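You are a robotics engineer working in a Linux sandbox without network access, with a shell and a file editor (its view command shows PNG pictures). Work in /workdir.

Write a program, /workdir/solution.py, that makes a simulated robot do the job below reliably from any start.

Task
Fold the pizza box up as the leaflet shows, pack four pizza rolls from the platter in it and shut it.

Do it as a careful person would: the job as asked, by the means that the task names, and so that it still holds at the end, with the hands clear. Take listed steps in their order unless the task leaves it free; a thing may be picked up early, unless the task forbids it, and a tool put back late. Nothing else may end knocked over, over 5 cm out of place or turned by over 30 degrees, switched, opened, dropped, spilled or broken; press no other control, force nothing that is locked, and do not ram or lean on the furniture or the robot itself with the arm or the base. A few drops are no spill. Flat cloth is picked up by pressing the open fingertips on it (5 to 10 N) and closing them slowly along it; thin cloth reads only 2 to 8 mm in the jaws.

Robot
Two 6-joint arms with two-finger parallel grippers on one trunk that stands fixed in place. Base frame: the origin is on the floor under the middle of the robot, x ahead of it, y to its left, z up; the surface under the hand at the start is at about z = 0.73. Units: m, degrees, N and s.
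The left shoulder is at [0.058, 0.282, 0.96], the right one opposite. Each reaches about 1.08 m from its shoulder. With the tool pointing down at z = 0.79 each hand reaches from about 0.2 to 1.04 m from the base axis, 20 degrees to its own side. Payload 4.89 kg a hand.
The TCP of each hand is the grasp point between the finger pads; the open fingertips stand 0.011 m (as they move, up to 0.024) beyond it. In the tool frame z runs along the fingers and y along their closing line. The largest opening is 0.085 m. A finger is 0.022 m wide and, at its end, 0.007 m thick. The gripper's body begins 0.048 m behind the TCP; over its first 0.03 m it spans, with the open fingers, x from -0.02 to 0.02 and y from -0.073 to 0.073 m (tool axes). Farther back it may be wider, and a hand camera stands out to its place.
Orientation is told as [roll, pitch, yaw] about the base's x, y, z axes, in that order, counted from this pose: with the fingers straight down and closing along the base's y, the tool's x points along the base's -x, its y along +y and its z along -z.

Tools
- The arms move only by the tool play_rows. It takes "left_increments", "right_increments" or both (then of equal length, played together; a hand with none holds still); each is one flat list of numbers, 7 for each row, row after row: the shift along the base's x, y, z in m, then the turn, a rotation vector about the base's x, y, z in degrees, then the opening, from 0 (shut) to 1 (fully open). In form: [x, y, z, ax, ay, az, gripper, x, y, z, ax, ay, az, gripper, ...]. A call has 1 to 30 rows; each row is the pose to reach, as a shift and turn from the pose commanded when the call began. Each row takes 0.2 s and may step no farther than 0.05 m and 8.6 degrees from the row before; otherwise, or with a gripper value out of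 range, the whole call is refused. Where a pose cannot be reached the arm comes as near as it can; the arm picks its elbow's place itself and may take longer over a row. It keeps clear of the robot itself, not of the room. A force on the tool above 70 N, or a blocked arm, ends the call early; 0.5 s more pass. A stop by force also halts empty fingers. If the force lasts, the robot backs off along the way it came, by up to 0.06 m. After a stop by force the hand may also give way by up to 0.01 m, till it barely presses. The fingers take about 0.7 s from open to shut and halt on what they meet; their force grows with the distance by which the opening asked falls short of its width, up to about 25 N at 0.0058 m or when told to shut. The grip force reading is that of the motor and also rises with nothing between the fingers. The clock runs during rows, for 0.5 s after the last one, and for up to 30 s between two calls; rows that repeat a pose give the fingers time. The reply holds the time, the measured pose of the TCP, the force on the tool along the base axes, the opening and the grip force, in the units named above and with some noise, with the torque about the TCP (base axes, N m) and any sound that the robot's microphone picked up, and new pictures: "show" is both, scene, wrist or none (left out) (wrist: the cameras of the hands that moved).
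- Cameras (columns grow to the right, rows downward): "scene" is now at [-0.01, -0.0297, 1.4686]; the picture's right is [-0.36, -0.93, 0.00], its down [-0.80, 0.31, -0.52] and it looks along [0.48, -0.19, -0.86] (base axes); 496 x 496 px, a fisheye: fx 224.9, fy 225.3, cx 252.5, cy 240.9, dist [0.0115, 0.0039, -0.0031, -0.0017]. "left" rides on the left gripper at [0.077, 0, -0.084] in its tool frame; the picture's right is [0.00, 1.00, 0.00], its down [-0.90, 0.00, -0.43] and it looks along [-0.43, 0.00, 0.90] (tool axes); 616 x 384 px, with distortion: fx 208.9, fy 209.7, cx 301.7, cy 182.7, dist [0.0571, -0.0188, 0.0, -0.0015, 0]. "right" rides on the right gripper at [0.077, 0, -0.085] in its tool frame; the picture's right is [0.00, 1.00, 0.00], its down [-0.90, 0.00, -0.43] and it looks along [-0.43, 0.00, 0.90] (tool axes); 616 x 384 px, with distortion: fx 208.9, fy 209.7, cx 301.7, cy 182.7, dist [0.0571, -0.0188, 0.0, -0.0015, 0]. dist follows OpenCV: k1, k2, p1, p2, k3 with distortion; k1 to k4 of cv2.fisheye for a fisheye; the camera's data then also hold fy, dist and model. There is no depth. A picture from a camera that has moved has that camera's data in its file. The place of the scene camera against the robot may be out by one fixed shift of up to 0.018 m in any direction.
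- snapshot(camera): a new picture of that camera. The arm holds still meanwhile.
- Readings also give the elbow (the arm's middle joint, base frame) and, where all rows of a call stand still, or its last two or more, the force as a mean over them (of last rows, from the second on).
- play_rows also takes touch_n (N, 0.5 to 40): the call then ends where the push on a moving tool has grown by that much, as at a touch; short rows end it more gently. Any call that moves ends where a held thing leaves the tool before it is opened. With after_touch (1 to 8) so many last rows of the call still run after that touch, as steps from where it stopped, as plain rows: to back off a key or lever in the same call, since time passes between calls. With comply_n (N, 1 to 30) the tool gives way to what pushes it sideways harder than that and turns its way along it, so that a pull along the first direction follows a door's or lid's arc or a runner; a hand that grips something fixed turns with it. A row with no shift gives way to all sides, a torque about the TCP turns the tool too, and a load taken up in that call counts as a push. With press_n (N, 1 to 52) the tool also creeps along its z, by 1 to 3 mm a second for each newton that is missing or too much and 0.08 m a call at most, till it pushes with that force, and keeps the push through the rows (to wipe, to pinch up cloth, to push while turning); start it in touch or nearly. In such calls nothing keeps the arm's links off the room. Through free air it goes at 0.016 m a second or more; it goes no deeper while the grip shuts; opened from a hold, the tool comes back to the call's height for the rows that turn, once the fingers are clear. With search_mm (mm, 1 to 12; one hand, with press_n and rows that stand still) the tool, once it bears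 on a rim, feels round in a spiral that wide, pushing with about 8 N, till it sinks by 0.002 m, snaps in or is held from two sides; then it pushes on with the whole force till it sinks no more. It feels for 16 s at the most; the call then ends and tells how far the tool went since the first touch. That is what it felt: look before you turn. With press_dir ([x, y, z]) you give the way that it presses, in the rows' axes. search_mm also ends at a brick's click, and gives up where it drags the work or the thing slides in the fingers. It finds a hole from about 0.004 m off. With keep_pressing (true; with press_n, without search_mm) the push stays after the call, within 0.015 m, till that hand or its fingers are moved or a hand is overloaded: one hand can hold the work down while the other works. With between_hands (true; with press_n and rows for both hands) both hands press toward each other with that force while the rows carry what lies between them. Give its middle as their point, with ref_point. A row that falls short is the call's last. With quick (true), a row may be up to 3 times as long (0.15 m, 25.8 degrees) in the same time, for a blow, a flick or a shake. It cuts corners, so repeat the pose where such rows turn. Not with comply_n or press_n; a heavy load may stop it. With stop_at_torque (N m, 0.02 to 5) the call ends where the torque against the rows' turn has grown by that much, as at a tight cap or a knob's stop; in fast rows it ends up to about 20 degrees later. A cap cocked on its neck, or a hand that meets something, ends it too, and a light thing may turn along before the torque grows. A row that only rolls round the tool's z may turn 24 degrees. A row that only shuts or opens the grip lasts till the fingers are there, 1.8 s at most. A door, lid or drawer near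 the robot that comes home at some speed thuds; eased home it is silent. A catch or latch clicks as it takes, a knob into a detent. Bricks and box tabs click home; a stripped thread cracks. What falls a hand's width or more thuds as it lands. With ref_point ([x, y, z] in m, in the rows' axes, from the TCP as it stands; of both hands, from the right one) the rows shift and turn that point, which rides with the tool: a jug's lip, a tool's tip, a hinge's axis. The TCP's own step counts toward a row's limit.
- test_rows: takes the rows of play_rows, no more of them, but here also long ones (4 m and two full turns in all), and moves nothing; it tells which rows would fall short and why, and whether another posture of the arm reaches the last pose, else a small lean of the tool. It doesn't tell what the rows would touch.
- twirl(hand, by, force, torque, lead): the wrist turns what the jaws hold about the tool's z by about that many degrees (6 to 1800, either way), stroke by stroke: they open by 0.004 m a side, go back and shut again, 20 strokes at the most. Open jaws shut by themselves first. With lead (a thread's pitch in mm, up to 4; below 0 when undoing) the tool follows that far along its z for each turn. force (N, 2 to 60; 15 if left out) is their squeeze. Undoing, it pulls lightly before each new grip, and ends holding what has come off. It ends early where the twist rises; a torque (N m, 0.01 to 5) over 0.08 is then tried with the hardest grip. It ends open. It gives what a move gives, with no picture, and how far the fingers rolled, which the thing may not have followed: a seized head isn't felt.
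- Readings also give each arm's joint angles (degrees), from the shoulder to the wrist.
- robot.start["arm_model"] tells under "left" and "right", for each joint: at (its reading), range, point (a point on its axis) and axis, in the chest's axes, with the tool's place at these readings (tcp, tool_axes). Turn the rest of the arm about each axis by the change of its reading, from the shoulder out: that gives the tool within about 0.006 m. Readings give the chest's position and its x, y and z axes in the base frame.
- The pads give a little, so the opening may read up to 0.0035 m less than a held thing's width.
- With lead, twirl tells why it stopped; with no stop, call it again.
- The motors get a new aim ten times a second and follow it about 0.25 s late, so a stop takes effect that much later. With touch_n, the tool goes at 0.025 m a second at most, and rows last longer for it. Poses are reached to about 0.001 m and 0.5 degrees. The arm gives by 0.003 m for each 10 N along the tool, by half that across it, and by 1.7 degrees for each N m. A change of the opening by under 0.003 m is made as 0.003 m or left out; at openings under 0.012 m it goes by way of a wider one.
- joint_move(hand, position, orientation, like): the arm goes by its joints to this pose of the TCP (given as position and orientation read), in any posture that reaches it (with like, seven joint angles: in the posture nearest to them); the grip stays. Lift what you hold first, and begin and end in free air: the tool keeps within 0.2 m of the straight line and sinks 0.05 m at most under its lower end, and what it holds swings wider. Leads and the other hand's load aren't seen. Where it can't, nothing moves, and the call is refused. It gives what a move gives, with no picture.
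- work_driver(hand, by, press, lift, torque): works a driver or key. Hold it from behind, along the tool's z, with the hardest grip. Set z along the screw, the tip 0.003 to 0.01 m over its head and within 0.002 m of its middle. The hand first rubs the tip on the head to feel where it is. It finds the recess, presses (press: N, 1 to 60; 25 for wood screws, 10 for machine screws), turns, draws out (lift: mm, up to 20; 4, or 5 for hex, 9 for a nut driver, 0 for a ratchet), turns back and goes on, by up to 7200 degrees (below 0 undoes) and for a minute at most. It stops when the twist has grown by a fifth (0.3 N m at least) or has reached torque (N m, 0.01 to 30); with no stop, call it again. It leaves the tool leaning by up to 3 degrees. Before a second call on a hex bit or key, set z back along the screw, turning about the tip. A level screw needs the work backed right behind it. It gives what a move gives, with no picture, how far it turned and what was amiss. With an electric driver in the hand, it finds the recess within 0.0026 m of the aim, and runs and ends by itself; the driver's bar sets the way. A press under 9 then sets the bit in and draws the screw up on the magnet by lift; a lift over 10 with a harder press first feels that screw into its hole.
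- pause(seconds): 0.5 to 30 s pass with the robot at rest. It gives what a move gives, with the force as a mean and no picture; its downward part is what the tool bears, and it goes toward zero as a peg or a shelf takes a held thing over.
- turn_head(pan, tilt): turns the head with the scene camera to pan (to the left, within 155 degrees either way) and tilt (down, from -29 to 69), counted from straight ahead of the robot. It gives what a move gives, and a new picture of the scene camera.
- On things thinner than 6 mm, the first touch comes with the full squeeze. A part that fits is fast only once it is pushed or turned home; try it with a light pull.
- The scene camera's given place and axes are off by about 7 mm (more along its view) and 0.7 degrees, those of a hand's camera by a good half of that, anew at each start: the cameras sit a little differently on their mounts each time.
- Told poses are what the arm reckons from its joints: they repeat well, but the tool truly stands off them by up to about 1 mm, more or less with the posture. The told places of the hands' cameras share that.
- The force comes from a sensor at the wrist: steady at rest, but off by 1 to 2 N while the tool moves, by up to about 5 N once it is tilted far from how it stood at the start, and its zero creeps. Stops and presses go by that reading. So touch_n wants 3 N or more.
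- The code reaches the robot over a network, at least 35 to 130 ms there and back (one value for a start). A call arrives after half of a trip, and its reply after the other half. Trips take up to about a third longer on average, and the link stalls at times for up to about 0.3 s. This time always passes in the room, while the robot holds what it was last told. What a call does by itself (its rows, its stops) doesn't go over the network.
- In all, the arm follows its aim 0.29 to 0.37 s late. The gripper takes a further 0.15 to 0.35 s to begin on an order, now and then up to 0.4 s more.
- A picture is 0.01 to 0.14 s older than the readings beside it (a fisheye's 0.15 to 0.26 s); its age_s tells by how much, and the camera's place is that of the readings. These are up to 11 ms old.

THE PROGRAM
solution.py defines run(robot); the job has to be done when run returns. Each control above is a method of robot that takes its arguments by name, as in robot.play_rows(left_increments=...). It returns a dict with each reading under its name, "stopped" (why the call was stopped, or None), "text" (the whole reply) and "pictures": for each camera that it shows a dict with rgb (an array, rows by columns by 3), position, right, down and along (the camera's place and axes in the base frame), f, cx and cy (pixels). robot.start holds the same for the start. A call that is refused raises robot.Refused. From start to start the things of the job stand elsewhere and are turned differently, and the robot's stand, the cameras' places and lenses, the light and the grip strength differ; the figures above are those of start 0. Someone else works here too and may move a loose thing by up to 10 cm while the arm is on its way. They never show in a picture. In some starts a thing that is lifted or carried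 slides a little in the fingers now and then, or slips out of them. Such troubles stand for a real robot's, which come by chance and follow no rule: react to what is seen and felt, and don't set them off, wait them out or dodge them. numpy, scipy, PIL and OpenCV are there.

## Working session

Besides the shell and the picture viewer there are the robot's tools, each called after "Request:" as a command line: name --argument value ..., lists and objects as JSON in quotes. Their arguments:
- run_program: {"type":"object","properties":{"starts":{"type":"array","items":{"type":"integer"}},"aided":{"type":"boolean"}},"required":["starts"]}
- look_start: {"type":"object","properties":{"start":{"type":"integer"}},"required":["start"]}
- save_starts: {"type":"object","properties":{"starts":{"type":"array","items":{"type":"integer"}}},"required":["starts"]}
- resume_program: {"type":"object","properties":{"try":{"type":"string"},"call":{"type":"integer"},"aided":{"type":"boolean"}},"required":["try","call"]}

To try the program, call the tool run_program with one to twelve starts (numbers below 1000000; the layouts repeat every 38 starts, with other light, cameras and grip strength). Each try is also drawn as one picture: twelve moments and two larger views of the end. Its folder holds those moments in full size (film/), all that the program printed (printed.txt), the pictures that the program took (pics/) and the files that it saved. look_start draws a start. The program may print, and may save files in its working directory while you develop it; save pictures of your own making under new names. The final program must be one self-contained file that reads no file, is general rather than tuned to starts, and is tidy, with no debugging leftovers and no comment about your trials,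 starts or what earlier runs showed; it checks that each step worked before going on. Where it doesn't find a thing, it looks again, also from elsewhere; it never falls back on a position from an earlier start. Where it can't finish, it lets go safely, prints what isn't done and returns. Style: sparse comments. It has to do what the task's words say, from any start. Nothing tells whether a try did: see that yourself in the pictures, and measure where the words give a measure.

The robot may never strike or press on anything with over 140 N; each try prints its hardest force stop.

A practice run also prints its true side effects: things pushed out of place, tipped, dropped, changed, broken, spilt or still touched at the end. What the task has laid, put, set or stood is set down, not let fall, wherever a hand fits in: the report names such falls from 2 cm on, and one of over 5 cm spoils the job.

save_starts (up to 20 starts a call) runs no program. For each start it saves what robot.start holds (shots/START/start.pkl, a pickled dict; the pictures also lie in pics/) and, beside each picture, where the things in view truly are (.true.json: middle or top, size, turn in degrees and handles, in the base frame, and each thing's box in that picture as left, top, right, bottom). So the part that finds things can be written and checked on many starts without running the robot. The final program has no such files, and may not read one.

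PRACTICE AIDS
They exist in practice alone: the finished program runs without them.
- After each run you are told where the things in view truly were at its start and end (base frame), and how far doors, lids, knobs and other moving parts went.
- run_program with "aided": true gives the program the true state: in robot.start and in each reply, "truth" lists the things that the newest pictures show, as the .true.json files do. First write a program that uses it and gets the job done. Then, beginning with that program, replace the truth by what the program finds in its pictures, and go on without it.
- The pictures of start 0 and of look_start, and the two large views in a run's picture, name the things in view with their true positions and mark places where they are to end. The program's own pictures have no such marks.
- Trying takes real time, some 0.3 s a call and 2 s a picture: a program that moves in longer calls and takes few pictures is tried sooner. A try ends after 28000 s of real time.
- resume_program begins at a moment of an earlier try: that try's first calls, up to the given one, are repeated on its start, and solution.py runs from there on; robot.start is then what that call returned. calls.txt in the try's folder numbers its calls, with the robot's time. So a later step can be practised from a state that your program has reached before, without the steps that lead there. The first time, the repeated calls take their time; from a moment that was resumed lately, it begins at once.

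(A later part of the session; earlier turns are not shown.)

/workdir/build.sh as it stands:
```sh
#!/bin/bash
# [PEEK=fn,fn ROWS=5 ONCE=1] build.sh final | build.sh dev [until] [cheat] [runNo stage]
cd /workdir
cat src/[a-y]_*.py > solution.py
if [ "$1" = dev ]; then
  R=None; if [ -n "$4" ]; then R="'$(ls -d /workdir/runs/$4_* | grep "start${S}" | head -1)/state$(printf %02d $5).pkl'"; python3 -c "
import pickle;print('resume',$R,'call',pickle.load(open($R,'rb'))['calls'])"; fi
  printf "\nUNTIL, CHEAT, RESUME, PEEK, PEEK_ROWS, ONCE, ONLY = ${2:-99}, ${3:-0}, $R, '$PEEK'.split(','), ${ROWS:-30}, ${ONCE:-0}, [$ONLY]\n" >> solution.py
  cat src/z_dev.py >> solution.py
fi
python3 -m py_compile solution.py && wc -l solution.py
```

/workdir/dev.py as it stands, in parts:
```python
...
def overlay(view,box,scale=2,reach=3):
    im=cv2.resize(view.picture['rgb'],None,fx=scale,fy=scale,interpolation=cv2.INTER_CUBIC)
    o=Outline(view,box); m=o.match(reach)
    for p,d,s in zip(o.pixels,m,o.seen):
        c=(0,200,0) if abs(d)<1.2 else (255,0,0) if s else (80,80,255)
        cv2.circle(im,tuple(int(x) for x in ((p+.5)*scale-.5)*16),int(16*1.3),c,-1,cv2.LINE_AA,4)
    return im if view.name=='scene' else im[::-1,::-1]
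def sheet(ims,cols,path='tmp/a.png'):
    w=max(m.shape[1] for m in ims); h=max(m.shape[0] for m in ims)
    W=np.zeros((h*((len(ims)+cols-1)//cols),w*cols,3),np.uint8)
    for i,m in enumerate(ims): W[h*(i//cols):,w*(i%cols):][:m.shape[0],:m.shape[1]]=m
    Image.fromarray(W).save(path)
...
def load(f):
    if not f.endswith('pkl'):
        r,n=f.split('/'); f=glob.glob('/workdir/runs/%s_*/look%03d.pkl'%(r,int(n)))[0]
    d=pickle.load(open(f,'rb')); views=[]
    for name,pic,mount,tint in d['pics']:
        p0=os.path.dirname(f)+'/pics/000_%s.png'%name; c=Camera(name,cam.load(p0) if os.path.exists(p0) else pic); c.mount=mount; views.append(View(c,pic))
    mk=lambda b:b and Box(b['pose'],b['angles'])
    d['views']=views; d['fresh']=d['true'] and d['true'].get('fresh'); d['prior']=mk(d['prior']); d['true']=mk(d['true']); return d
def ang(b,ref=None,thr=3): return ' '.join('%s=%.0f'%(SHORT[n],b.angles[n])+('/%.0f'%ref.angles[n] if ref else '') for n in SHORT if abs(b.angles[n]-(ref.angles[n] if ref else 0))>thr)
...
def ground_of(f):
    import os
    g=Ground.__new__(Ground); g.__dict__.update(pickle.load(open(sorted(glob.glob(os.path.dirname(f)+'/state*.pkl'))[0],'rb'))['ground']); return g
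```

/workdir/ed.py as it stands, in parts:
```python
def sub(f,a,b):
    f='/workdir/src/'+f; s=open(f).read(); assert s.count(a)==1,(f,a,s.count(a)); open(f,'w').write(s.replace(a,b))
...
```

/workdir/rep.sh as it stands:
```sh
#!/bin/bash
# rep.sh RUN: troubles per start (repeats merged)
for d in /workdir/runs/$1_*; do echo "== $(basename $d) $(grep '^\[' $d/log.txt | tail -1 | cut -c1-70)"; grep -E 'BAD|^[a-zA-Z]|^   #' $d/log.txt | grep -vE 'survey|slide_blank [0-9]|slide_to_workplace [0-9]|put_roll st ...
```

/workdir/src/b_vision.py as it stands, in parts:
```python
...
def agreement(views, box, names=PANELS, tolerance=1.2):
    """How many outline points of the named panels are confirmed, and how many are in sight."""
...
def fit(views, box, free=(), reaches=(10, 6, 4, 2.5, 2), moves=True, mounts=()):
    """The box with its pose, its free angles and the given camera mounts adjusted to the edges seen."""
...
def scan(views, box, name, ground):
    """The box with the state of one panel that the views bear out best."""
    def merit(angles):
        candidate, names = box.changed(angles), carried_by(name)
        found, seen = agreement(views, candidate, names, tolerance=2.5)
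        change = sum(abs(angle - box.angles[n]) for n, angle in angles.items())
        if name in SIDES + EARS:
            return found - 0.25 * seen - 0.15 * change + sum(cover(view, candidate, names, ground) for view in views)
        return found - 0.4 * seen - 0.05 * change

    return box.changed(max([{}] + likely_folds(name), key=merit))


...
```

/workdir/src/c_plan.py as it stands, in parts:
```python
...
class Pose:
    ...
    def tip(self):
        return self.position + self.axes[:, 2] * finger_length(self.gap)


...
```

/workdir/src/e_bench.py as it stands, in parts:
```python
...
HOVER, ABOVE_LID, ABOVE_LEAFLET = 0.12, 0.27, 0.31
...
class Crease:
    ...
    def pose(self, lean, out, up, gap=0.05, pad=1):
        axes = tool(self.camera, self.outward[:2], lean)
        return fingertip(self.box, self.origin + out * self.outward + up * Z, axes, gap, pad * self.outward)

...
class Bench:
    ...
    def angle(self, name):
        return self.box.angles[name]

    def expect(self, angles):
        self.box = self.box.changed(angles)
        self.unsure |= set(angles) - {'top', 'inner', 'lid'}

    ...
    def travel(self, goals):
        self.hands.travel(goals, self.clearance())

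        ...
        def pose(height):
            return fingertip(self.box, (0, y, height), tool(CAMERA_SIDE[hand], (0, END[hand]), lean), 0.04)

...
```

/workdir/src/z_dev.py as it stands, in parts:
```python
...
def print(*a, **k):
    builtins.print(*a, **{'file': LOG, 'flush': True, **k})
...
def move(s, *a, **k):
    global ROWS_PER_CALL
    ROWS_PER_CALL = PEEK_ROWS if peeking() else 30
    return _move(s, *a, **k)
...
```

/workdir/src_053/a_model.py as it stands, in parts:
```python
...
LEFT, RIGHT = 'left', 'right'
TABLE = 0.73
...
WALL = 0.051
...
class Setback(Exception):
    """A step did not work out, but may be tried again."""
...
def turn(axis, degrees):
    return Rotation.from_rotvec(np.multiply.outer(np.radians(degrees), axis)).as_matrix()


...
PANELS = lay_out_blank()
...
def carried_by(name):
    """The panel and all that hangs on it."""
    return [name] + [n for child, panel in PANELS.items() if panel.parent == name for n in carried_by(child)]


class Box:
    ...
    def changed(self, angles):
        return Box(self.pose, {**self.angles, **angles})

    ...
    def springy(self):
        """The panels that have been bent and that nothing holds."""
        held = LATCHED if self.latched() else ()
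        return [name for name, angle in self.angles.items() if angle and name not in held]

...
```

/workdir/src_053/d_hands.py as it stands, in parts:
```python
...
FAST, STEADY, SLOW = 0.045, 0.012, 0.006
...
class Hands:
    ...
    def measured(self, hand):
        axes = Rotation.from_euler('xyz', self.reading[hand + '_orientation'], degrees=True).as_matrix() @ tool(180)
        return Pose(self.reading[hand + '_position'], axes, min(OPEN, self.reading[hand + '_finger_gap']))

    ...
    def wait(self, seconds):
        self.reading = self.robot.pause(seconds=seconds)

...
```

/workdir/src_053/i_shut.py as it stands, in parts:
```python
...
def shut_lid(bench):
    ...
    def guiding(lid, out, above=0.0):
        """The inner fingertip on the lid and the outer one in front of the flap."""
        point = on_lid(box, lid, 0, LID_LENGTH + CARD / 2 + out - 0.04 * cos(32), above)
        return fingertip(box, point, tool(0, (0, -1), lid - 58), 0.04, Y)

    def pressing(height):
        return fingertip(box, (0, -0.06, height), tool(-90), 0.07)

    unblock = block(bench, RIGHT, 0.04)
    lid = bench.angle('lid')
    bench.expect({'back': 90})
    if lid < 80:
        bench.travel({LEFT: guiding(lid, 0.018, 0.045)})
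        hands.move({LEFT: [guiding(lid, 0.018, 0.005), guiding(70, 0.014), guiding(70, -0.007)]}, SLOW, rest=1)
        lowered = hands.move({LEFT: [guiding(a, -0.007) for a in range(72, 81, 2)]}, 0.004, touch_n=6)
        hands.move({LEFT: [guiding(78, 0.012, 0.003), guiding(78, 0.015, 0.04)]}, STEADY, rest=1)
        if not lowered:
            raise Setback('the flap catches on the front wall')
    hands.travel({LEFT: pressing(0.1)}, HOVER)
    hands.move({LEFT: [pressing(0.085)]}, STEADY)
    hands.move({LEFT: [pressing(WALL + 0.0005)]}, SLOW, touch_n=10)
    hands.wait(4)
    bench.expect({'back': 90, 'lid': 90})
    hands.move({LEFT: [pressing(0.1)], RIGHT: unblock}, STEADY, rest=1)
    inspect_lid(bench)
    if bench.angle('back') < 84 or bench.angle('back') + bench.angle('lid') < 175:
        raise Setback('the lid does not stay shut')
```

View /workdir/tmp/a.png

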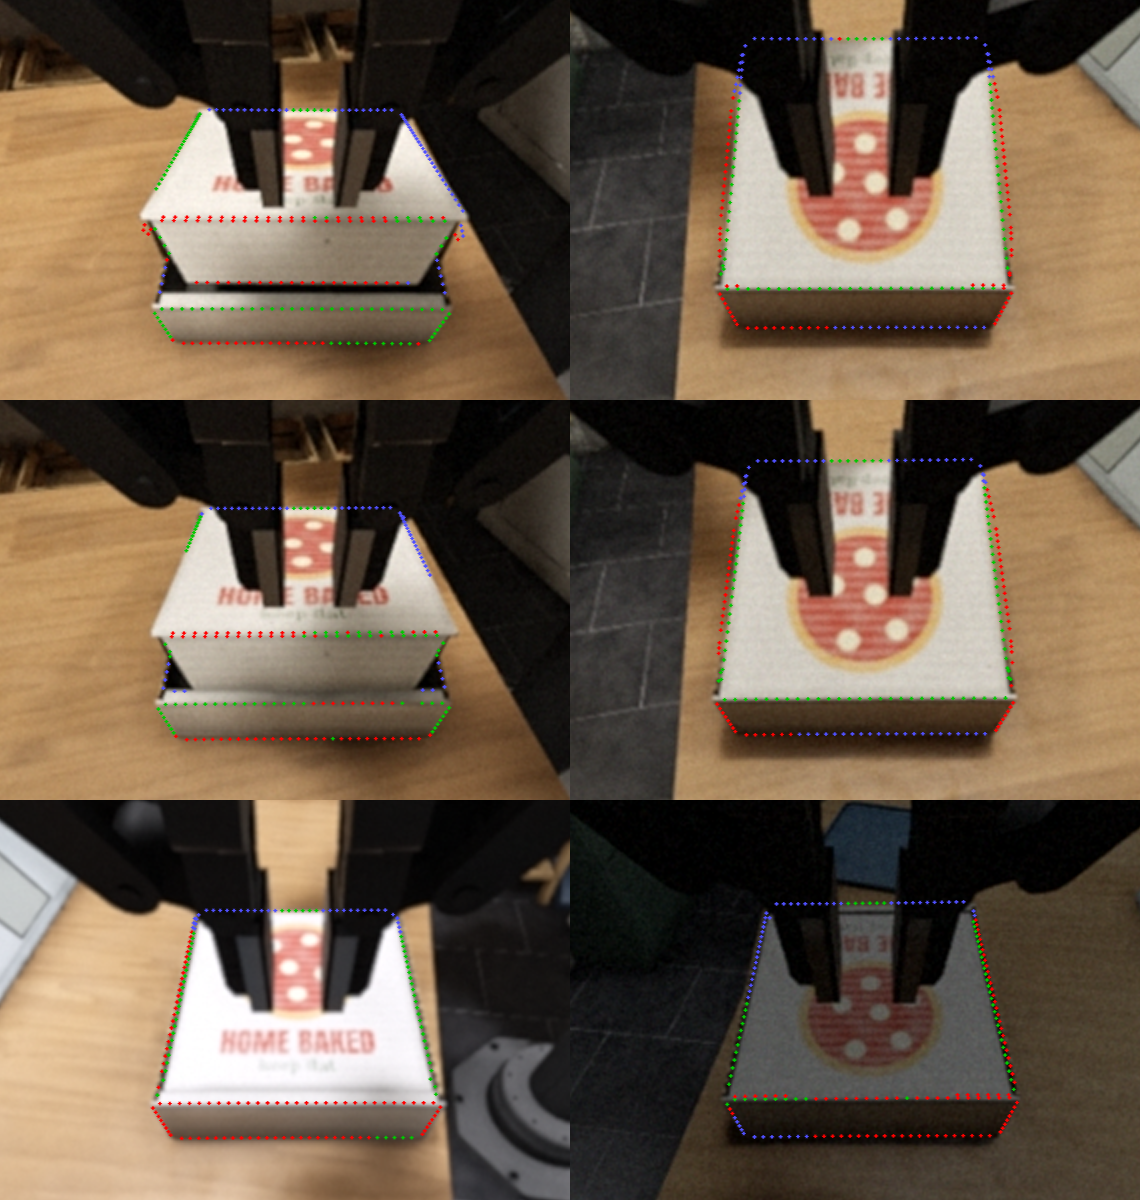

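```bash
cd /workdir && export OMP_NUM_THREADS=1; cat > t21.py <<'E'
from dev import *
import sys
for f in sorted(glob.glob('runs/053_*/look*.pkl')):
    d0=pickle.load(open(f,'rb'))
    if d0['who']!='inspect_lid': continue
    d=load(f); V=d['views']; g=ground_of(f); T=d['true']
    def show(b):
        e=turn(Z,T.pose[2]).T@[*(b.pose-T.pose)[:2],0]*1000
        return '%d/%d e(%.1f %.1f) B%.0f L%.0f'%(*agreement(V,b,tolerance=2),e[0],e[1],b.angles['back'],b.angles['lid'])
    b=d['prior']; s=[f[9:16]+f[-7:-4],'T B%.0f L%.0f'%(T.angles['back'],T.angles['lid']),show(b)]
    b=fit(V,b,reaches=[8,4]); s.append(show(b))
    b=scan(V,b,'back',g); s.append(show(b))
    b=fit(V,b,b.springy(),reaches=[6,4,2.5,2]); s.append(show(b))
    print(' | '.join(s))
E
python3 t21.py
```

```text
start51340 | T B90 L70 | 14/129 e(-0.2 7.8) B90 L68 | 119/198 e(-0.5 0.8) B90 L68 | 166/208 e(-0.5 0.8) B90 L72 | 176/214 e(-0.7 0.6) B90 L71
start51354 | T B90 L90 | 186/215 e(-0.6 0.6) B90 L90 | 152/194 e(1.4 0.8) B90 L90 | 119/162 e(1.4 0.8) B90 L87 | 134/178 e(1.3 0.4) B89 L88
start61403 | T B90 L71 | 54/130 e(0.8 3.5) B90 L68 | 91/154 e(3.9 -0.4) B90 L68 | 105/161 e(3.9 -0.4) B90 L72 | 129/165 e(0.6 -2.7) B86 L76
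start61417 | T B90 L90 | 170/196 e(0.6 -0.1) B90 L90 | 131/170 e(2.6 1.1) B90 L90 | 77/124 e(2.6 1.1) B90 L84 | 98/135 e(2.4 -2.6) B86 L88
start61434 | T B90 L90 | 159/187 e(1.1 0.2) B90 L90 | 125/164 e(2.7 0.9) B90 L90 | 78/121 e(2.7 0.9) B90 L84 | 90/125 e(2.3 -2.5) B86 L88
start61451 | T B90 L90 | 170/196 e(1.0 -0.3) B90 L90 | 121/163 e(3.2 0.8) B90 L90 | 73/120 e(3.2 0.8) B90 L84 | 94/128 e(2.3 -2.6) B86 L88
start61468 | T B90 L90 | 154/185 e(0.9 0.3) B90 L90 | 124/163 e(2.9 0.6) B90 L90 | 76/120 e(2.9 0.6) B90 L84 | 93/128 e(2.4 -2.5) B86 L89
start62394 | T B90 L69 | 28/133 e(0.3 6.8) B90 L68 | 144/217 e(0.6 0.1) B90 L68 | 184/215 e(0.6 0.1) B90 L69 | 198/225 e(0.8 -0.0) B90 L70
start62408 | T B90 L90 | 187/213 e(1.1 -0.9) B90 L90 | 178/207 e(0.2 -0.5) B90 L90 | 131/165 e(0.2 -0.5) B90 L87 | 126/165 e(-0.3 -0.6) B90 L88
start69593 | T B90 L71 | 47/128 e(0.8 3.2) B90 L68 | 91/140 e(5.4 -0.8) B90 L68 | 128/175 e(5.4 -0.8) B90 L72 | 153/179 e(1.4 -1.3) B89 L73
start69607 | T B90 L90 | 147/176 e(1.4 -0.6) B90 L90 | 131/164 e(3.1 -0.3) B90 L90 | 104/143 e(3.1 -0.3) B90 L87 | 101/139 e(2.8 -0.8) B89 L88
start72355 | T B90 L70 | 12/110 e(0.5 6.3) B90 L68 | 141/190 e(1.8 0.7) B90 L68 | 152/175 e(1.8 0.7) B90 L87 | 161/182 e(-0.1 0.6) B90 L87
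start72365 | T B88 L78 | 115/161 e(-0.3 1.6) B90 L90 | 111/158 e(-0.9 2.6) B90 L90 | 146/179 e(-0.9 2.6) B90 L75 | 155/180 e(-0.3 0.2) B87 L78
start72386 | T B90 L90 | 216/236 e(0.7 1.3) B90 L90 | 176/210 e(1.6 0.3) B90 L90 | 136/169 e(1.6 0.3) B90 L87 | 155/190 e(1.7 0.4) B90 L88
```

```bash
cd /workdir && export OMP_NUM_THREADS=1; python3 - <<'E'
from ed import *
sub('b_vision.py','''        candidate, names = box.changed(angles), carried_by(name)
''','''        candidate = box.changed(angles)
''')
sub('b_vision.py','''bear out best."""
    def merit''','''bear out best."""
    # a lid that is down hides the walls, so these have a say too
    names = list(PANELS) if name == 'back' and box.angles['lid'] > 50 else carried_by(name)

    def merit''')
sub('i_shut.py','''    lid = bench.angle('lid')
    bench.expect({'back': 90})
    if lid < 80:
        bench.travel({LEFT: guiding(lid, 0.018, 0.045)})
        hands.move({LEFT: [guiding(lid, 0.018, 0.005), guiding(70, 0.014), guiding(70, -0.007)]}, SLOW, rest=1)
        lowered = hands.move({LEFT: [guiding(a, -0.007) for a in range(72, 81, 2)]}, 0.004, touch_n=6)
        hands.move({LEFT: [guiding(78, 0.012, 0.003), guiding(78, 0.015, 0.04)]}, STEADY, rest=1)
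        if not lowered:
            raise Setback('the flap catches on the front wall')
    hands.travel({LEFT: pressing(0.1)}, HOVER)
    hands.move({LEFT: [pressing(0.085)]}, STEADY)
    hands.move({LEFT: [pressing(WALL + 0.0005)]}, SLOW, touch_n=10)
    hands.wait(4)
''','''    lid = min(bench.angle('lid'), 70)
    bench.expect({'back': 90, 'lid': lid})
    bench.travel({LEFT: guiding(lid, 0.018, 0.045)})
    hands.move({LEFT: [guiding(lid, 0.018, 0.005), guiding(70, 0.014), guiding(70, -0.007)]}, SLOW, rest=1)
    lowered = hands.move({LEFT: [guiding(a, -0.007) for a in range(72, 81, 2)]}, 0.004, touch_n=6)
    hands.move({LEFT: [guiding(78, 0.012, 0.003), guiding(78, 0.015, 0.04)]}, STEADY, rest=1)
    if lowered:
        hands.travel({LEFT: pressing(0.1)}, HOVER)
        hands.move({LEFT: [pressing(WALL + 0.0005)]}, SLOW, touch_n=10)
    if not lowered or hands.measured(LEFT).tip()[2] > TABLE + WALL + 0.012:
        raise Setback('the flap catches on the front wall')
    hands.wait(4)
''')
sub('i_shut.py',"bench.angle('lid') < 175:","bench.angle('lid') < 173:")
E
python3 t21.py; grep -h -A1 'shut_lid.*L(.* -60\.. 5' runs/053*/moves.txt | sed -E 's/ R\([^)]*\) F\([^)]*\) g[0-9.]+//' | grep -v '^--' | cut -c1-130 | head
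```

```text
start51340 | T B90 L70 | 14/129 e(-0.2 7.8) B90 L68 | 119/198 e(-0.5 0.8) B90 L68 | 166/208 e(-0.5 0.8) B90 L72 | 176/214 e(-0.7 0.6) B90 L71
start51354 | T B90 L90 | 186/215 e(-0.6 0.6) B90 L90 | 152/194 e(1.4 0.8) B90 L90 | 152/194 e(1.4 0.8) B90 L90 | 148/190 e(1.4 0.4) B89 L92
start61403 | T B90 L71 | 54/130 e(0.8 3.5) B90 L68 | 91/154 e(3.9 -0.4) B90 L68 | 105/161 e(3.9 -0.4) B90 L72 | 129/165 e(0.6 -2.7) B86 L76
start61417 | T B90 L90 | 170/196 e(0.6 -0.1) B90 L90 | 131/170 e(2.6 1.1) B90 L90 | 131/170 e(2.6 1.1) B90 L90 | 115/152 e(2.5 -2.6) B86 L92
start61434 | T B90 L90 | 159/187 e(1.1 0.2) B90 L90 | 125/164 e(2.7 0.9) B90 L90 | 125/164 e(2.7 0.9) B90 L90 | 90/126 e(2.3 -2.5) B86 L89
start61451 | T B90 L90 | 170/196 e(1.0 -0.3) B90 L90 | 121/163 e(3.2 0.8) B90 L90 | 121/163 e(3.2 0.8) B90 L90 | 104/141 e(3.1 -2.6) B86 L91
start61468 | T B90 L90 | 154/185 e(0.9 0.3) B90 L90 | 124/163 e(2.9 0.6) B90 L90 | 124/163 e(2.9 0.6) B90 L90 | 108/144 e(2.7 -2.5) B86 L91
start62394 | T B90 L69 | 28/133 e(0.3 6.8) B90 L68 | 144/217 e(0.6 0.1) B90 L68 | 184/215 e(0.6 0.1) B90 L69 | 198/225 e(0.8 -0.0) B90 L70
start62408 | T B90 L90 | 187/213 e(1.1 -0.9) B90 L90 | 178/207 e(0.2 -0.5) B90 L90 | 178/207 e(0.2 -0.5) B90 L90 | 149/189 e(-0.7 -0.6) B90 L90
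start69593 | T B90 L71 | 47/128 e(0.8 3.2) B90 L68 | 91/140 e(5.4 -0.8) B90 L68 | 128/175 e(5.4 -0.8) B90 L72 | 153/179 e(1.4 -1.3) B89 L73
start69607 | T B90 L90 | 147/176 e(1.4 -0.6) B90 L90 | 131/164 e(3.1 -0.3) B90 L90 | 131/164 e(3.1 -0.3) B90 L90 | 134/167 e(3.1 -0.8) B89 L90
start72355 | T B90 L70 | 12/110 e(0.5 6.3) B90 L68 | 141/190 e(1.8 0.7) B90 L68 | 152/175 e(1.8 0.7) B90 L87 | 161/182 e(-0.1 0.6) B90 L87
start72365 | T B88 L78 | 115/161 e(-0.3 1.6) B90 L90 | 111/158 e(-0.9 2.6) B90 L90 | 146/179 e(-0.9 2.6) B90 L75 | 155/180 e(-0.3 0.2) B87 L78
start72386 | T B90 L90 | 216/236 e(0.7 1.3) B90 L90 | 176/210 e(1.6 0.3) B90 L90 | 176/210 e(1.6 0.3) B90 L90 | 155/190 e(1.7 0.4) B90 L88
#349 t654 shut_lid L(-0.1 -60.5 52.3) F(1.3 0.0 1.4) g70.5 f0.3
#350 t658 shut_lid.wait L(-0.1 -60.5 52.3) F(1.2 0.2 0.6) g70.5 f0.2
#351 t662 shut_lid L(0.5 -60.3 100.0) F(0.6 -0.1 -0.3) g70.5 f0.1
#412 t763 shut_lid L(-0.5 -60.1 52.4) F(-1.2 0.2 2.4) g70.3 f0.2
#413 t767 shut_lid.wait L(-0.6 -60.0 52.2) F(-1.0 -0.2 1.6) g70.3 f0.5
#414 t771 shut_lid L(0.2 -59.8 100.5) F(-0.9 0.5 -0.3) g70.3 f0.0
#429 t799 shut_lid L(-0.1 -60.1 52.1) F(-0.6 0.4 1.5) g70.9 f0.5
#430 t803 shut_lid.wait L(-0.1 -60.1 52.0) F(-1.0 0.4 1.2) g70.9 f0.3
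#431 t807 shut_lid L(0.1 -60.1 100.7) F(-1.0 0.2 -0.2) g70.9 f0.1
#446 t834 shut_lid L(-0.0 -60.1 52.2) F(-1.2 0.4 2.2) g70.3 f0.0
```

```bash
cd /workdir && cat src/g_fold.py; ./rep.sh 053 130
```

```text
# ---------------------------------------------------------------- folding

def raise_side(bench, sx):
    name = 'side', sx
    bench.hold(LEFT, -0.035, lean=24)
    ears = {('ear', sx, sy): -12 for sy in (-1, 1)}
    bench.fold(RIGHT, name, Crease(bench.box, 90, sx * X, (sx * HALF_X, 0.045)), WALL, 160, 7, ears)
    if bench.angle(name) < 72:
        raise Setback('a side does not stay up')


def fold_ear(bench, sx, sy):
    """Sweep the ear round with the inner finger, then squeeze it against its side."""
    hand, name = LEFT if sy < 0 else RIGHT, ('ear', sx, sy)
    bench.hold(OTHER[hand], -sy * 0.035)
    hands, box = bench.hands, bench.box

    def pose(inward, along, gap=0.07, height=0.022):
        axes = turn(Y, sx * np.interp(inward, [-0.03, 0.02], [-9, 0])) @ tool(CAMERA_SIDE[hand], (0, sy), 5)
        return fingertip(box, (sx * (HALF_X - inward), sy * (EAR_Y - along), height), axes, gap, -sx * X, -sy * Y)

    radius, squeezed = 0.04, 152
    sweep_in = [pose(radius * sin(a) - 0.004 - FINGER_HALF * cos(a), -radius * cos(a) - 0.0015 * sin(a))
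                for a in range(0, 91, 15)] + [pose(radius * sin(a), -radius * cos(a) - 0.0015) for a in (105, 120, 130)]
    inward = 0.036 * np.tan(np.radians(180 - squeezed)) + 0.0015 / cos(180 - squeezed)
    bench.travel({hand: pose(-0.034, -0.03, height=0.075)})
    hands.move({hand: [pose(-0.034, -0.03)] + sweep_in}, STEADY)
    bench.expect({name: 87})
    hands.move({hand: [pose(inward + 0.004, 0.033, 0.05), pose(inward, 0.036, inward + 0.0025)]}, STEADY, rest=4)
    hands.wait(4)
    hands.move({hand: [pose(inward, -0.012, inward + 0.0025)]}, STEADY)
    hands.move({hand: [pose(inward, -0.012, 0.05, 0.07)]})
    bench.inspect(hand, sy * 0.075)
    if bench.angle(name) < 72:
        raise Setback('an ear does not stay in')


def raise_front(bench):
    """Bend the inner wall up, take it by its faces and draw the front wall upright with it."""
    bench.hold(RIGHT, 0.035)
    if bench.angle('front') > 25:
        return
    hands, length = bench.hands, 0.055
    upper = Crease(bench.box, 0, -Y, (0, -0.1445))
    start = bench.angle('top') + bench.angle('inner') + bench.angle('front')
    bench.unsure.add('front')
    if start < 9:
        # a light push makes the lower of the two creases give, which the tabs need to reach their slots
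        bench.prise(LEFT, upper, length, push=12.5, top=60, follow=0.25, ease=0.0025)
        start = 15
    bench.expect({'front': 0, 'top': 83, 'inner': 6})
    bench.bend(LEFT, upper, length, start, 160, 2, least_lean=15)
    back = [upper.behind(a, 0.04, max(0, 15 * (a - 90) / 70)) for a in np.linspace(160, 70, 8)]
    hands.move({LEFT: back + [upper.pose(0, 0, 0.035, 0.03, 0), upper.pose(0, 0, 0.035, 0, 0)]}, STEADY, rest=5)
    if hands.measured(LEFT).gap < 0.0015:
        raise Setback('the inner wall is not between the fingers')
    lower = Crease(bench.box, 0, -Y, (0, -HALF_Y))

    def carry(angle, gap=0.0):
        lean = -min(15, angle / 3)
        return lower.pose(lean, 0.053 * cos(angle) + 0.0335 * sin(lean),
                          0.0015 + 0.053 * sin(angle) + 0.0335 * cos(lean), gap, 0)

    bench.expect({'front': 47, 'top': 46, 'inner': 4})
    hands.move({LEFT: [carry(a) for a in range(5, 91, 5)]}, STEADY, rest=1)
    hands.wait(2)
    hands.move({LEFT: [carry(a) for a in (82, 74, 67, 60)] + [carry(60, OPEN)] * 4}, STEADY, rest=1)
    hands.move({LEFT: [carry(60, OPEN).shifted(0.06 * Z)]}, 0.03, rest=1)
    bench.look()
    if bench.angle('front') < 25:
        raise Setback('the front wall does not stay up')


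def roll_over(bench):
    """Roll the inner wall down over the ears and squeeze it until its tabs click into the slots."""
    bench.hold(RIGHT, 0.035)
    hands, wall = bench.hands, Crease(bench.box, 0, -Y, (0, -HALF_Y))

    def arc(angle, back=0.0):
        """The outer fingertip behind the front wall and the inner one on the inner wall."""
        low = np.interp(angle, [40, 90, 120, 150], [0.04, 0.033, 0.022, 0.0075])
        radius = np.interp(angle, [100, 150], [0.038, 0.051])
        across, rise = 0.0045 + radius * sin(angle), 0.053 + radius * cos(angle) - low
        return wall.pose(np.degrees(np.arctan2(rise, across)), 0.0025 + back, low, np.hypot(across, rise))

    def squeeze(height, gap, lean=0):
        return wall.pose(lean, max(gap, 0.0098) / -2 + 0.0015, height, gap, 0)

    bench.unsure.add('front')
    if bench.angle('front') < 80:
        hands.travel({LEFT: arc(40, 0.085).shifted(0.04 * Z)}, 0.14)
        hands.move({LEFT: [arc(40, 0.085)] + [arc(a) for a in range(40, 151, 5)]}, STEADY, rest=2)
    else:
        hands.travel({LEFT: wall.pose(0, -0.01, 0.09, 0.05, 0)}, HOVER)
        hands.move({LEFT: [wall.pose(0, -0.01, 0.0085, 0.05, 0)]}, STEADY)
    bench.box = bench.box.changed(LATCHED)
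    for height, gap, lean in ((0.0085, 0.025, 0), (0.0095, 0.019, 0), (0.01, 0.014, 2)):
        hands.move({LEFT: [squeeze(height, gap, lean)]}, STEADY, rest=3)
    # the tabs scrape over the base, and rocking the jaws keeps them going
    for lift in (0, 0.002, 0.004, 0.006):
        for height, lean in ((0.0105, 4), (0.012, 8), (0.014, 11)):
            hands.move({LEFT: [squeeze(height + lift, 0, lean)]}, STEADY, rest=4)
            if hands.measured(LEFT).gap < 0.0105 + 0.024 * sin(lean):
                break
        hands.move({LEFT: [squeeze(0.0095, 0)]}, STEADY, rest=3)
        squeezed = hands.measured(LEFT).gap < 0.0108
        if squeezed:
            break
    hands.grip(LEFT, 0.05)
    clicked = 'click' in hands.reading['text']
    hands.move({LEFT: [wall.pose(0, 0, HOVER, 0.05, 0)]}, 0.03, rest=1)
    bench.look()
    if not (bench.box.latched() and (clicked or squeezed)):
        raise Setback('the tabs are not in their slots')


LID_REACH = WALL + LID_LENGTH


def raise_back(bench):
    """Take the lid by its flap, stand the back wall up, and lay the lid down again for its own creases."""
    bench.hold(LEFT, 0.18)
    hands, box = bench.hands, bench.box
    crease = Crease(box, 0, Y, (0, LID_END))
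    start = bench.angle('flap')
    bench.unsure.add('flap')
    if start < 9:
        bench.prise(RIGHT, crease, FLAP)
        start = 13
    bench.expect({'flap': 50})
    bench.bend(RIGHT, crease, FLAP, start, 100, 0.5)

    def carry(angle, gap=0.0):
        lean = angle / 5
        hinge = np.array([0, HALF_Y + LID_REACH * cos(angle), CARD / 2 + LID_REACH * sin(angle)])
        return fingertip(box, hinge + 0.022 * np.array([0, -sin(lean), cos(lean)]), tool(0, (0, -1), lean), gap)

    hands.move({RIGHT: [carry(0, 0.025), carry(0)]}, STEADY, rest=5)
    if hands.measured(RIGHT).gap < 0.0015:
        raise Setback('the flap is not between the fingers')
    bench.expect({'flap': 90})
    bench.hold(LEFT, -0.03, worker=False)
    bench.expect({'back': 4})
    hands.move({RIGHT: [carry(a) for a in range(4, 97, 4)]}, 0.02, rest=2)
    hands.move({RIGHT: [carry(a) for a in range(92, -1, -4)]}, 0.02, rest=2)
    bench.expect({'flap': 86})
    bench.unsure.discard('back')
    bench.hold(LEFT, 0.18, worker=False)
    hands.move({RIGHT: [carry(0, 0.07)] * 4 + [carry(0, 0.07).shifted(0.1 * Z)]}, 0.03, rest=1)
    bench.expect({'flap': 50})
    bench.look()


def crease_flap(bench):
    bench.hold(LEFT, 0.18)
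    bench.fold(RIGHT, 'flap', Crease(bench.box, 0, Y, (0, LID_END)), FLAP, 182, 8)
    if bench.angle('flap') < 80:
        raise Setback('the flap does not stay up')


def crease_wing(bench, sx):
    name = 'wing', sx
    bench.hold(LEFT, 0.18)
    bench.fold(RIGHT, name, Crease(bench.box, 90, sx * X, (sx * LID_X, 0.245)), WING, 120, 4)
    if bench.angle(name) < 40:
        raise Setback('a wing does not stay up')


def raise_lid(bench):
    """Push the lid up and over the base, so that its crease gives and it stays up."""
    bench.hold(LEFT, -0.04, worker_y=0.28)
    hands, wall = bench.hands, Crease(bench.box, 0, Y, (0, HALF_Y))
    start = bench.angle('back') + bench.angle('lid') * LID_LENGTH / LID_REACH

    def under(angle, radius=LID_REACH):
        return wall.pose(35, radius * cos(angle) - 0.015 * sin(35), CARD / 2 + radius * sin(angle) - 0.015 * cos(35), OPEN)

    def rising(angles, radius):
        return [wall.pose(35, radius * cos(a), radius * sin(a), OPEN) for a in angles]

    def closing(angles):
        return [wall.pose(np.interp(a, [60, 85], [58, 35]), -0.152 * cos(a), WALL + 0.0017 + 0.152 * sin(a),
                          np.interp(a, [55, 70], [0.04, OPEN])) for a in angles]

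    bench.travel({RIGHT: under(start, 0.24).shifted(0.07 * Z)})
    hands.move({RIGHT: [under(start, 0.24)] + [under(a) for a in np.arange(start, 61, 4)]}, STEADY)
    bench.expect({'back': 41, 'lid': 18})
    hands.move({RIGHT: rising(range(60, 91, 5), 0.205) + closing(range(85, 49, -5))}, 0.02, rest=1)
    hands.wait(3)
    hands.move({RIGHT: closing(range(55, 91, 5)) + rising(range(85, 44, -5), 0.215)}, 0.03, rest=1)
    hands.move({RIGHT: [wall.pose(35, 0.2, 0.25, OPEN)]}, 0.03, rest=1)
    bench.look()
    if bench.angle('back') + bench.angle('lid') < 35:
        raise Setback('the lid does not stay up')
    bench.let_go()
== 053_start42 [14] #217 t451 pack the rolls [  0.645  -0.087 149.086]
  #58 t105 inspect 104/107 err -1.2 0.3 -0.2 RBE=-22/-22 RFE=-12/-22 RS=88/89 BAD 0.9s
   #299 pack_rolls.take_roll touch 5
   #311 pack_rolls.take_roll touch 5
pack the rolls: the rolls are not all in the box
pack the rolls: the rolls are not all in the box
Not done: pack the rolls
== 053_start45 [2] #54 t86 raise the right side [  0.654  -0.058 146.814]
   #55 travel.travel right hand  (row 5: the arm would meet the other arm; sho
raise the right side: a hand cannot reach its place
   #71 travel.travel right hand  (row 8: the arm would meet the other arm; sho
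raise the right side: a hand cannot reach its place
   #87 travel.travel right hand  (row 8: the arm would meet the other arm; sho
Not done: raise the right side
== 053_start51 [16] #340 t629 shut the lid [  0.666  -0.109 146.364]
ALL DONE #354 t664
== 053_start61 [16] #403 t736 shut the lid [  0.677  -0.151 142.352]
place the blank: the box does not come to a place within reach
fold the left wing: the card slipped off the finger
   #330 pack_rolls.take_roll touch 5
shut the lid: the lid does not stay shut
shut the lid: the lid does not stay shut
Not done: shut the lid
== 053_start62 [16] #394 t729 shut the lid [  0.52    0.062 166.441]
raise the left side: the card slipped off the finger
ALL DONE #408 t765
== 053_start65 [14] #217 t448 pack the rolls [  0.644  -0.115 149.388]
pack the rolls: no more rolls are found
pack the rolls: no more rolls are found
pack the rolls: the rolls are not all in the box
Not done: pack the rolls
== 053_start69 [16] #593 t1071 shut the lid [  0.67   -0.128 146.648]
place the blank: the box does not come to a place within reach
place the blank: the box does not come to a place within reach
raise the right side: the card slipped off the finger
   #385 pack_rolls.take_roll touch 5
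   #451 pack_rolls.take_roll touch 5
pack the rolls: the rolls are not all in the box
ALL DONE #607 t1105
== 053_start72 [16] #355 t724 shut the lid [   0.512    0.062 -191.268]
  #118 t245 raise_front 102/134 err 0.9 4.1 -0.0 WT=47/55 FW=46/48 BAD 1.2s
  #153 t322 hold 117/149 err 0.2 -0.4 -0.0 FL=16/89 BAD 0.5s
fold the right wing: the card slipped off the finger
  #205 t441 hold 201/223 err -0.8 0.6 -0.4 RW=63/0 BAD 0.3s
   #360 shut_lid touch 3
shut the lid: the lid does not stay shut
ALL DONE #386 t797
```

```bash
cd /workdir && export OMP_NUM_THREADS=1; sed -n '/^\[9\]/,/^\[13\]/p' runs/053_start72/log.txt | cut -c1-130; python3 - <<'E'
from dev import *
ims=[]
for f in ('053_start72/look153','053_start72/look205'):
    d=load('runs/'+f+'.pkl')
    print(d['names'],ang(d['prior']),'|',ang(d['true']),agreement(d['views'],d['true'],tolerance=2),agreement(d['views'],d['prior'],tolerance=2))
    for v in d['views']: ims.append(overlay(v,d['true'],2)[100:640,280:980])
sheet(ims,2)
E
```

```text
[9] #130 t275 raise the back wall [   0.544    0.106 -196.025]
  #134 t282 hold 209/214 err -0.7 0.9 -0.1 0.2s
  #138 t288 hold 110/120 err -0.2 1.9 -0.1 TILT=-1/0 0.3s
  #153 t322 hold 117/149 err 0.2 -0.4 -0.0 FL=16/89 BAD 0.5s
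  #161 t345 hold 105/108 err -0.9 -0.3 -0.1 FL=86/89 0.3s
  #166 t353 raise_back 87/96 err 2.8 -0.2 0.7 FL=44/44 TILT=1/2 0.5s
[10] #166 t353 fold the flap [   0.542    0.105 -195.476]
  #173 t377 inspect 140/155 err -0.7 -0.2 -0.3 FL=101/103 0.2s
[11] #173 t377 fold the left wing [   0.546    0.104 -196.308]
  #186 t406 inspect 155/166 err -0.4 -0.1 -0.2 LW=65/64 0.3s
[12] #186 t406 fold the right wing [   0.546    0.104 -196.216]
fold the right wing: the card slipped off the finger
  #202 t438 look_again 330/341 err 0.1 -0.1 -0.4 0.3s
  #205 t441 hold 201/223 err -0.8 0.6 -0.4 RW=63/0 BAD 0.3s
  #209 t447 hold 123/143 err -0.8 0.5 -0.3 RW=0/0 TILT=2/2 0.4s
  #223 t480 inspect 147/159 err 0.2 0.7 0.1 RW=62/64 TILT=2/2 0.3s
[13] #223 t480 raise the lid [   0.544    0.104 -195.789]
['flap'] BW=5 LBE=90 RBE=90 LFE=90 RFE=90 LS=90 RS=90 FL=90 IW=99 WT=80 FW=90 | LBE=89 RBE=88 LFE=90 RFE=90 LS=89 RS=89 FL=89 IW=98 WT=81 FW=90 (136, 153) (97, 142)
[('wing', 1)] LBE=87 RBE=87 LFE=90 RFE=90 LW=62 RW=49 LS=90 RS=90 FL=106 IW=99 WT=80 FW=90 | LBE=89 RBE=88 LFE=90 RFE=90 LW=64 LS=89 RS=89 FL=103 IW=98 WT=81 FW=90 (226, 246) (140, 200)
```

View /workdir/tmp/a.png

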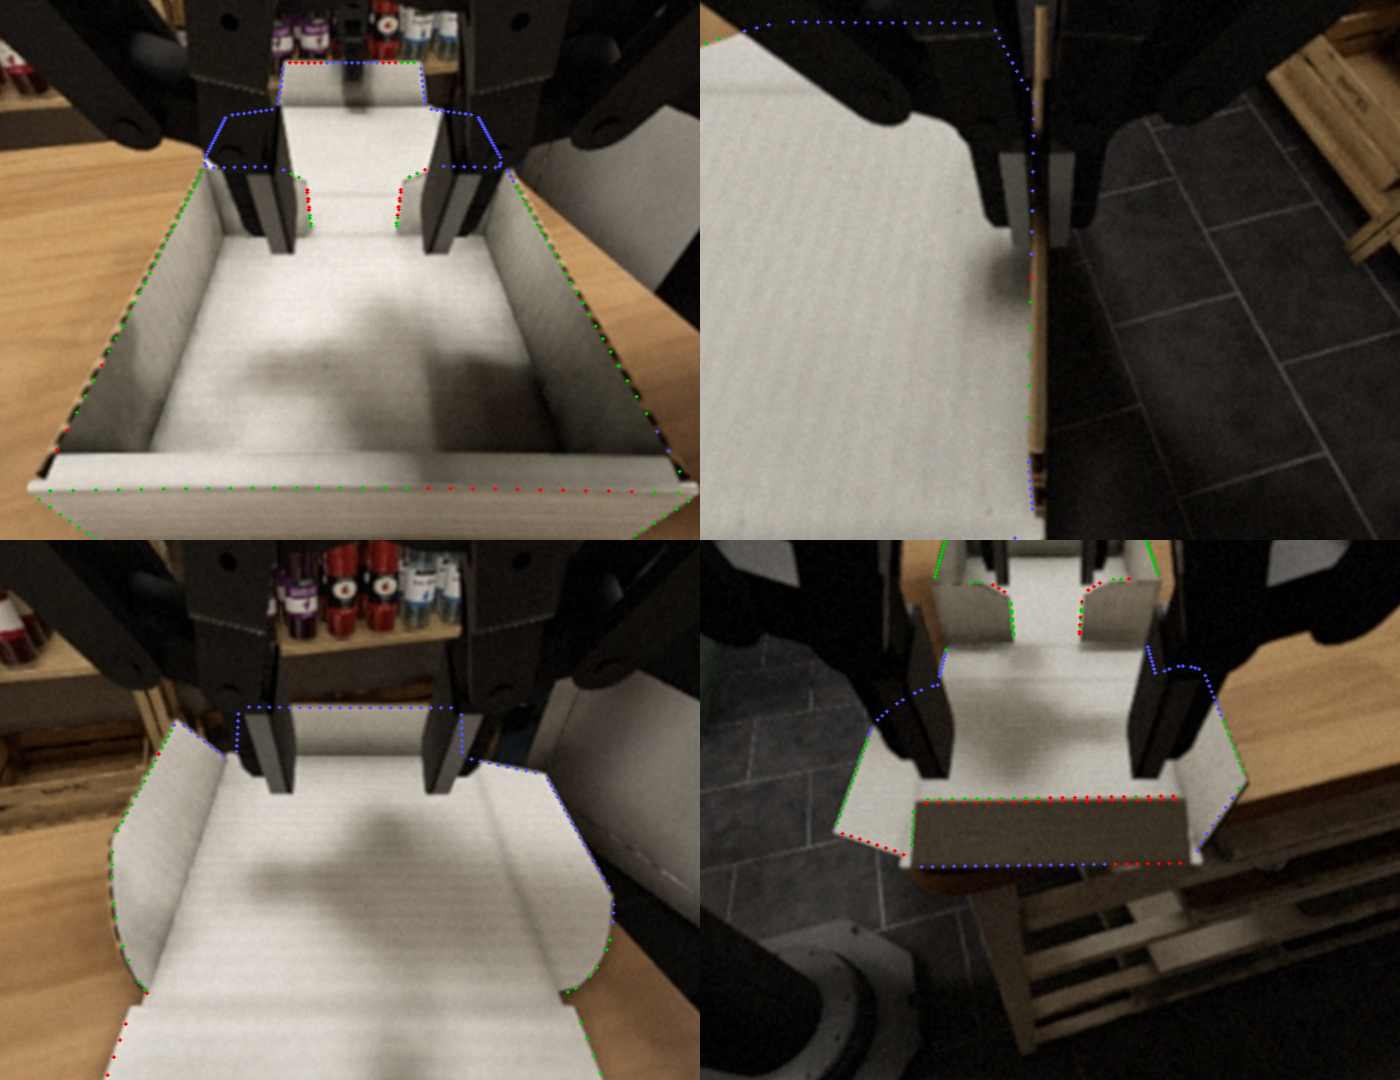

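```bash
cd /workdir && ./build.sh dev 1
```

```text
1890 solution.py
```

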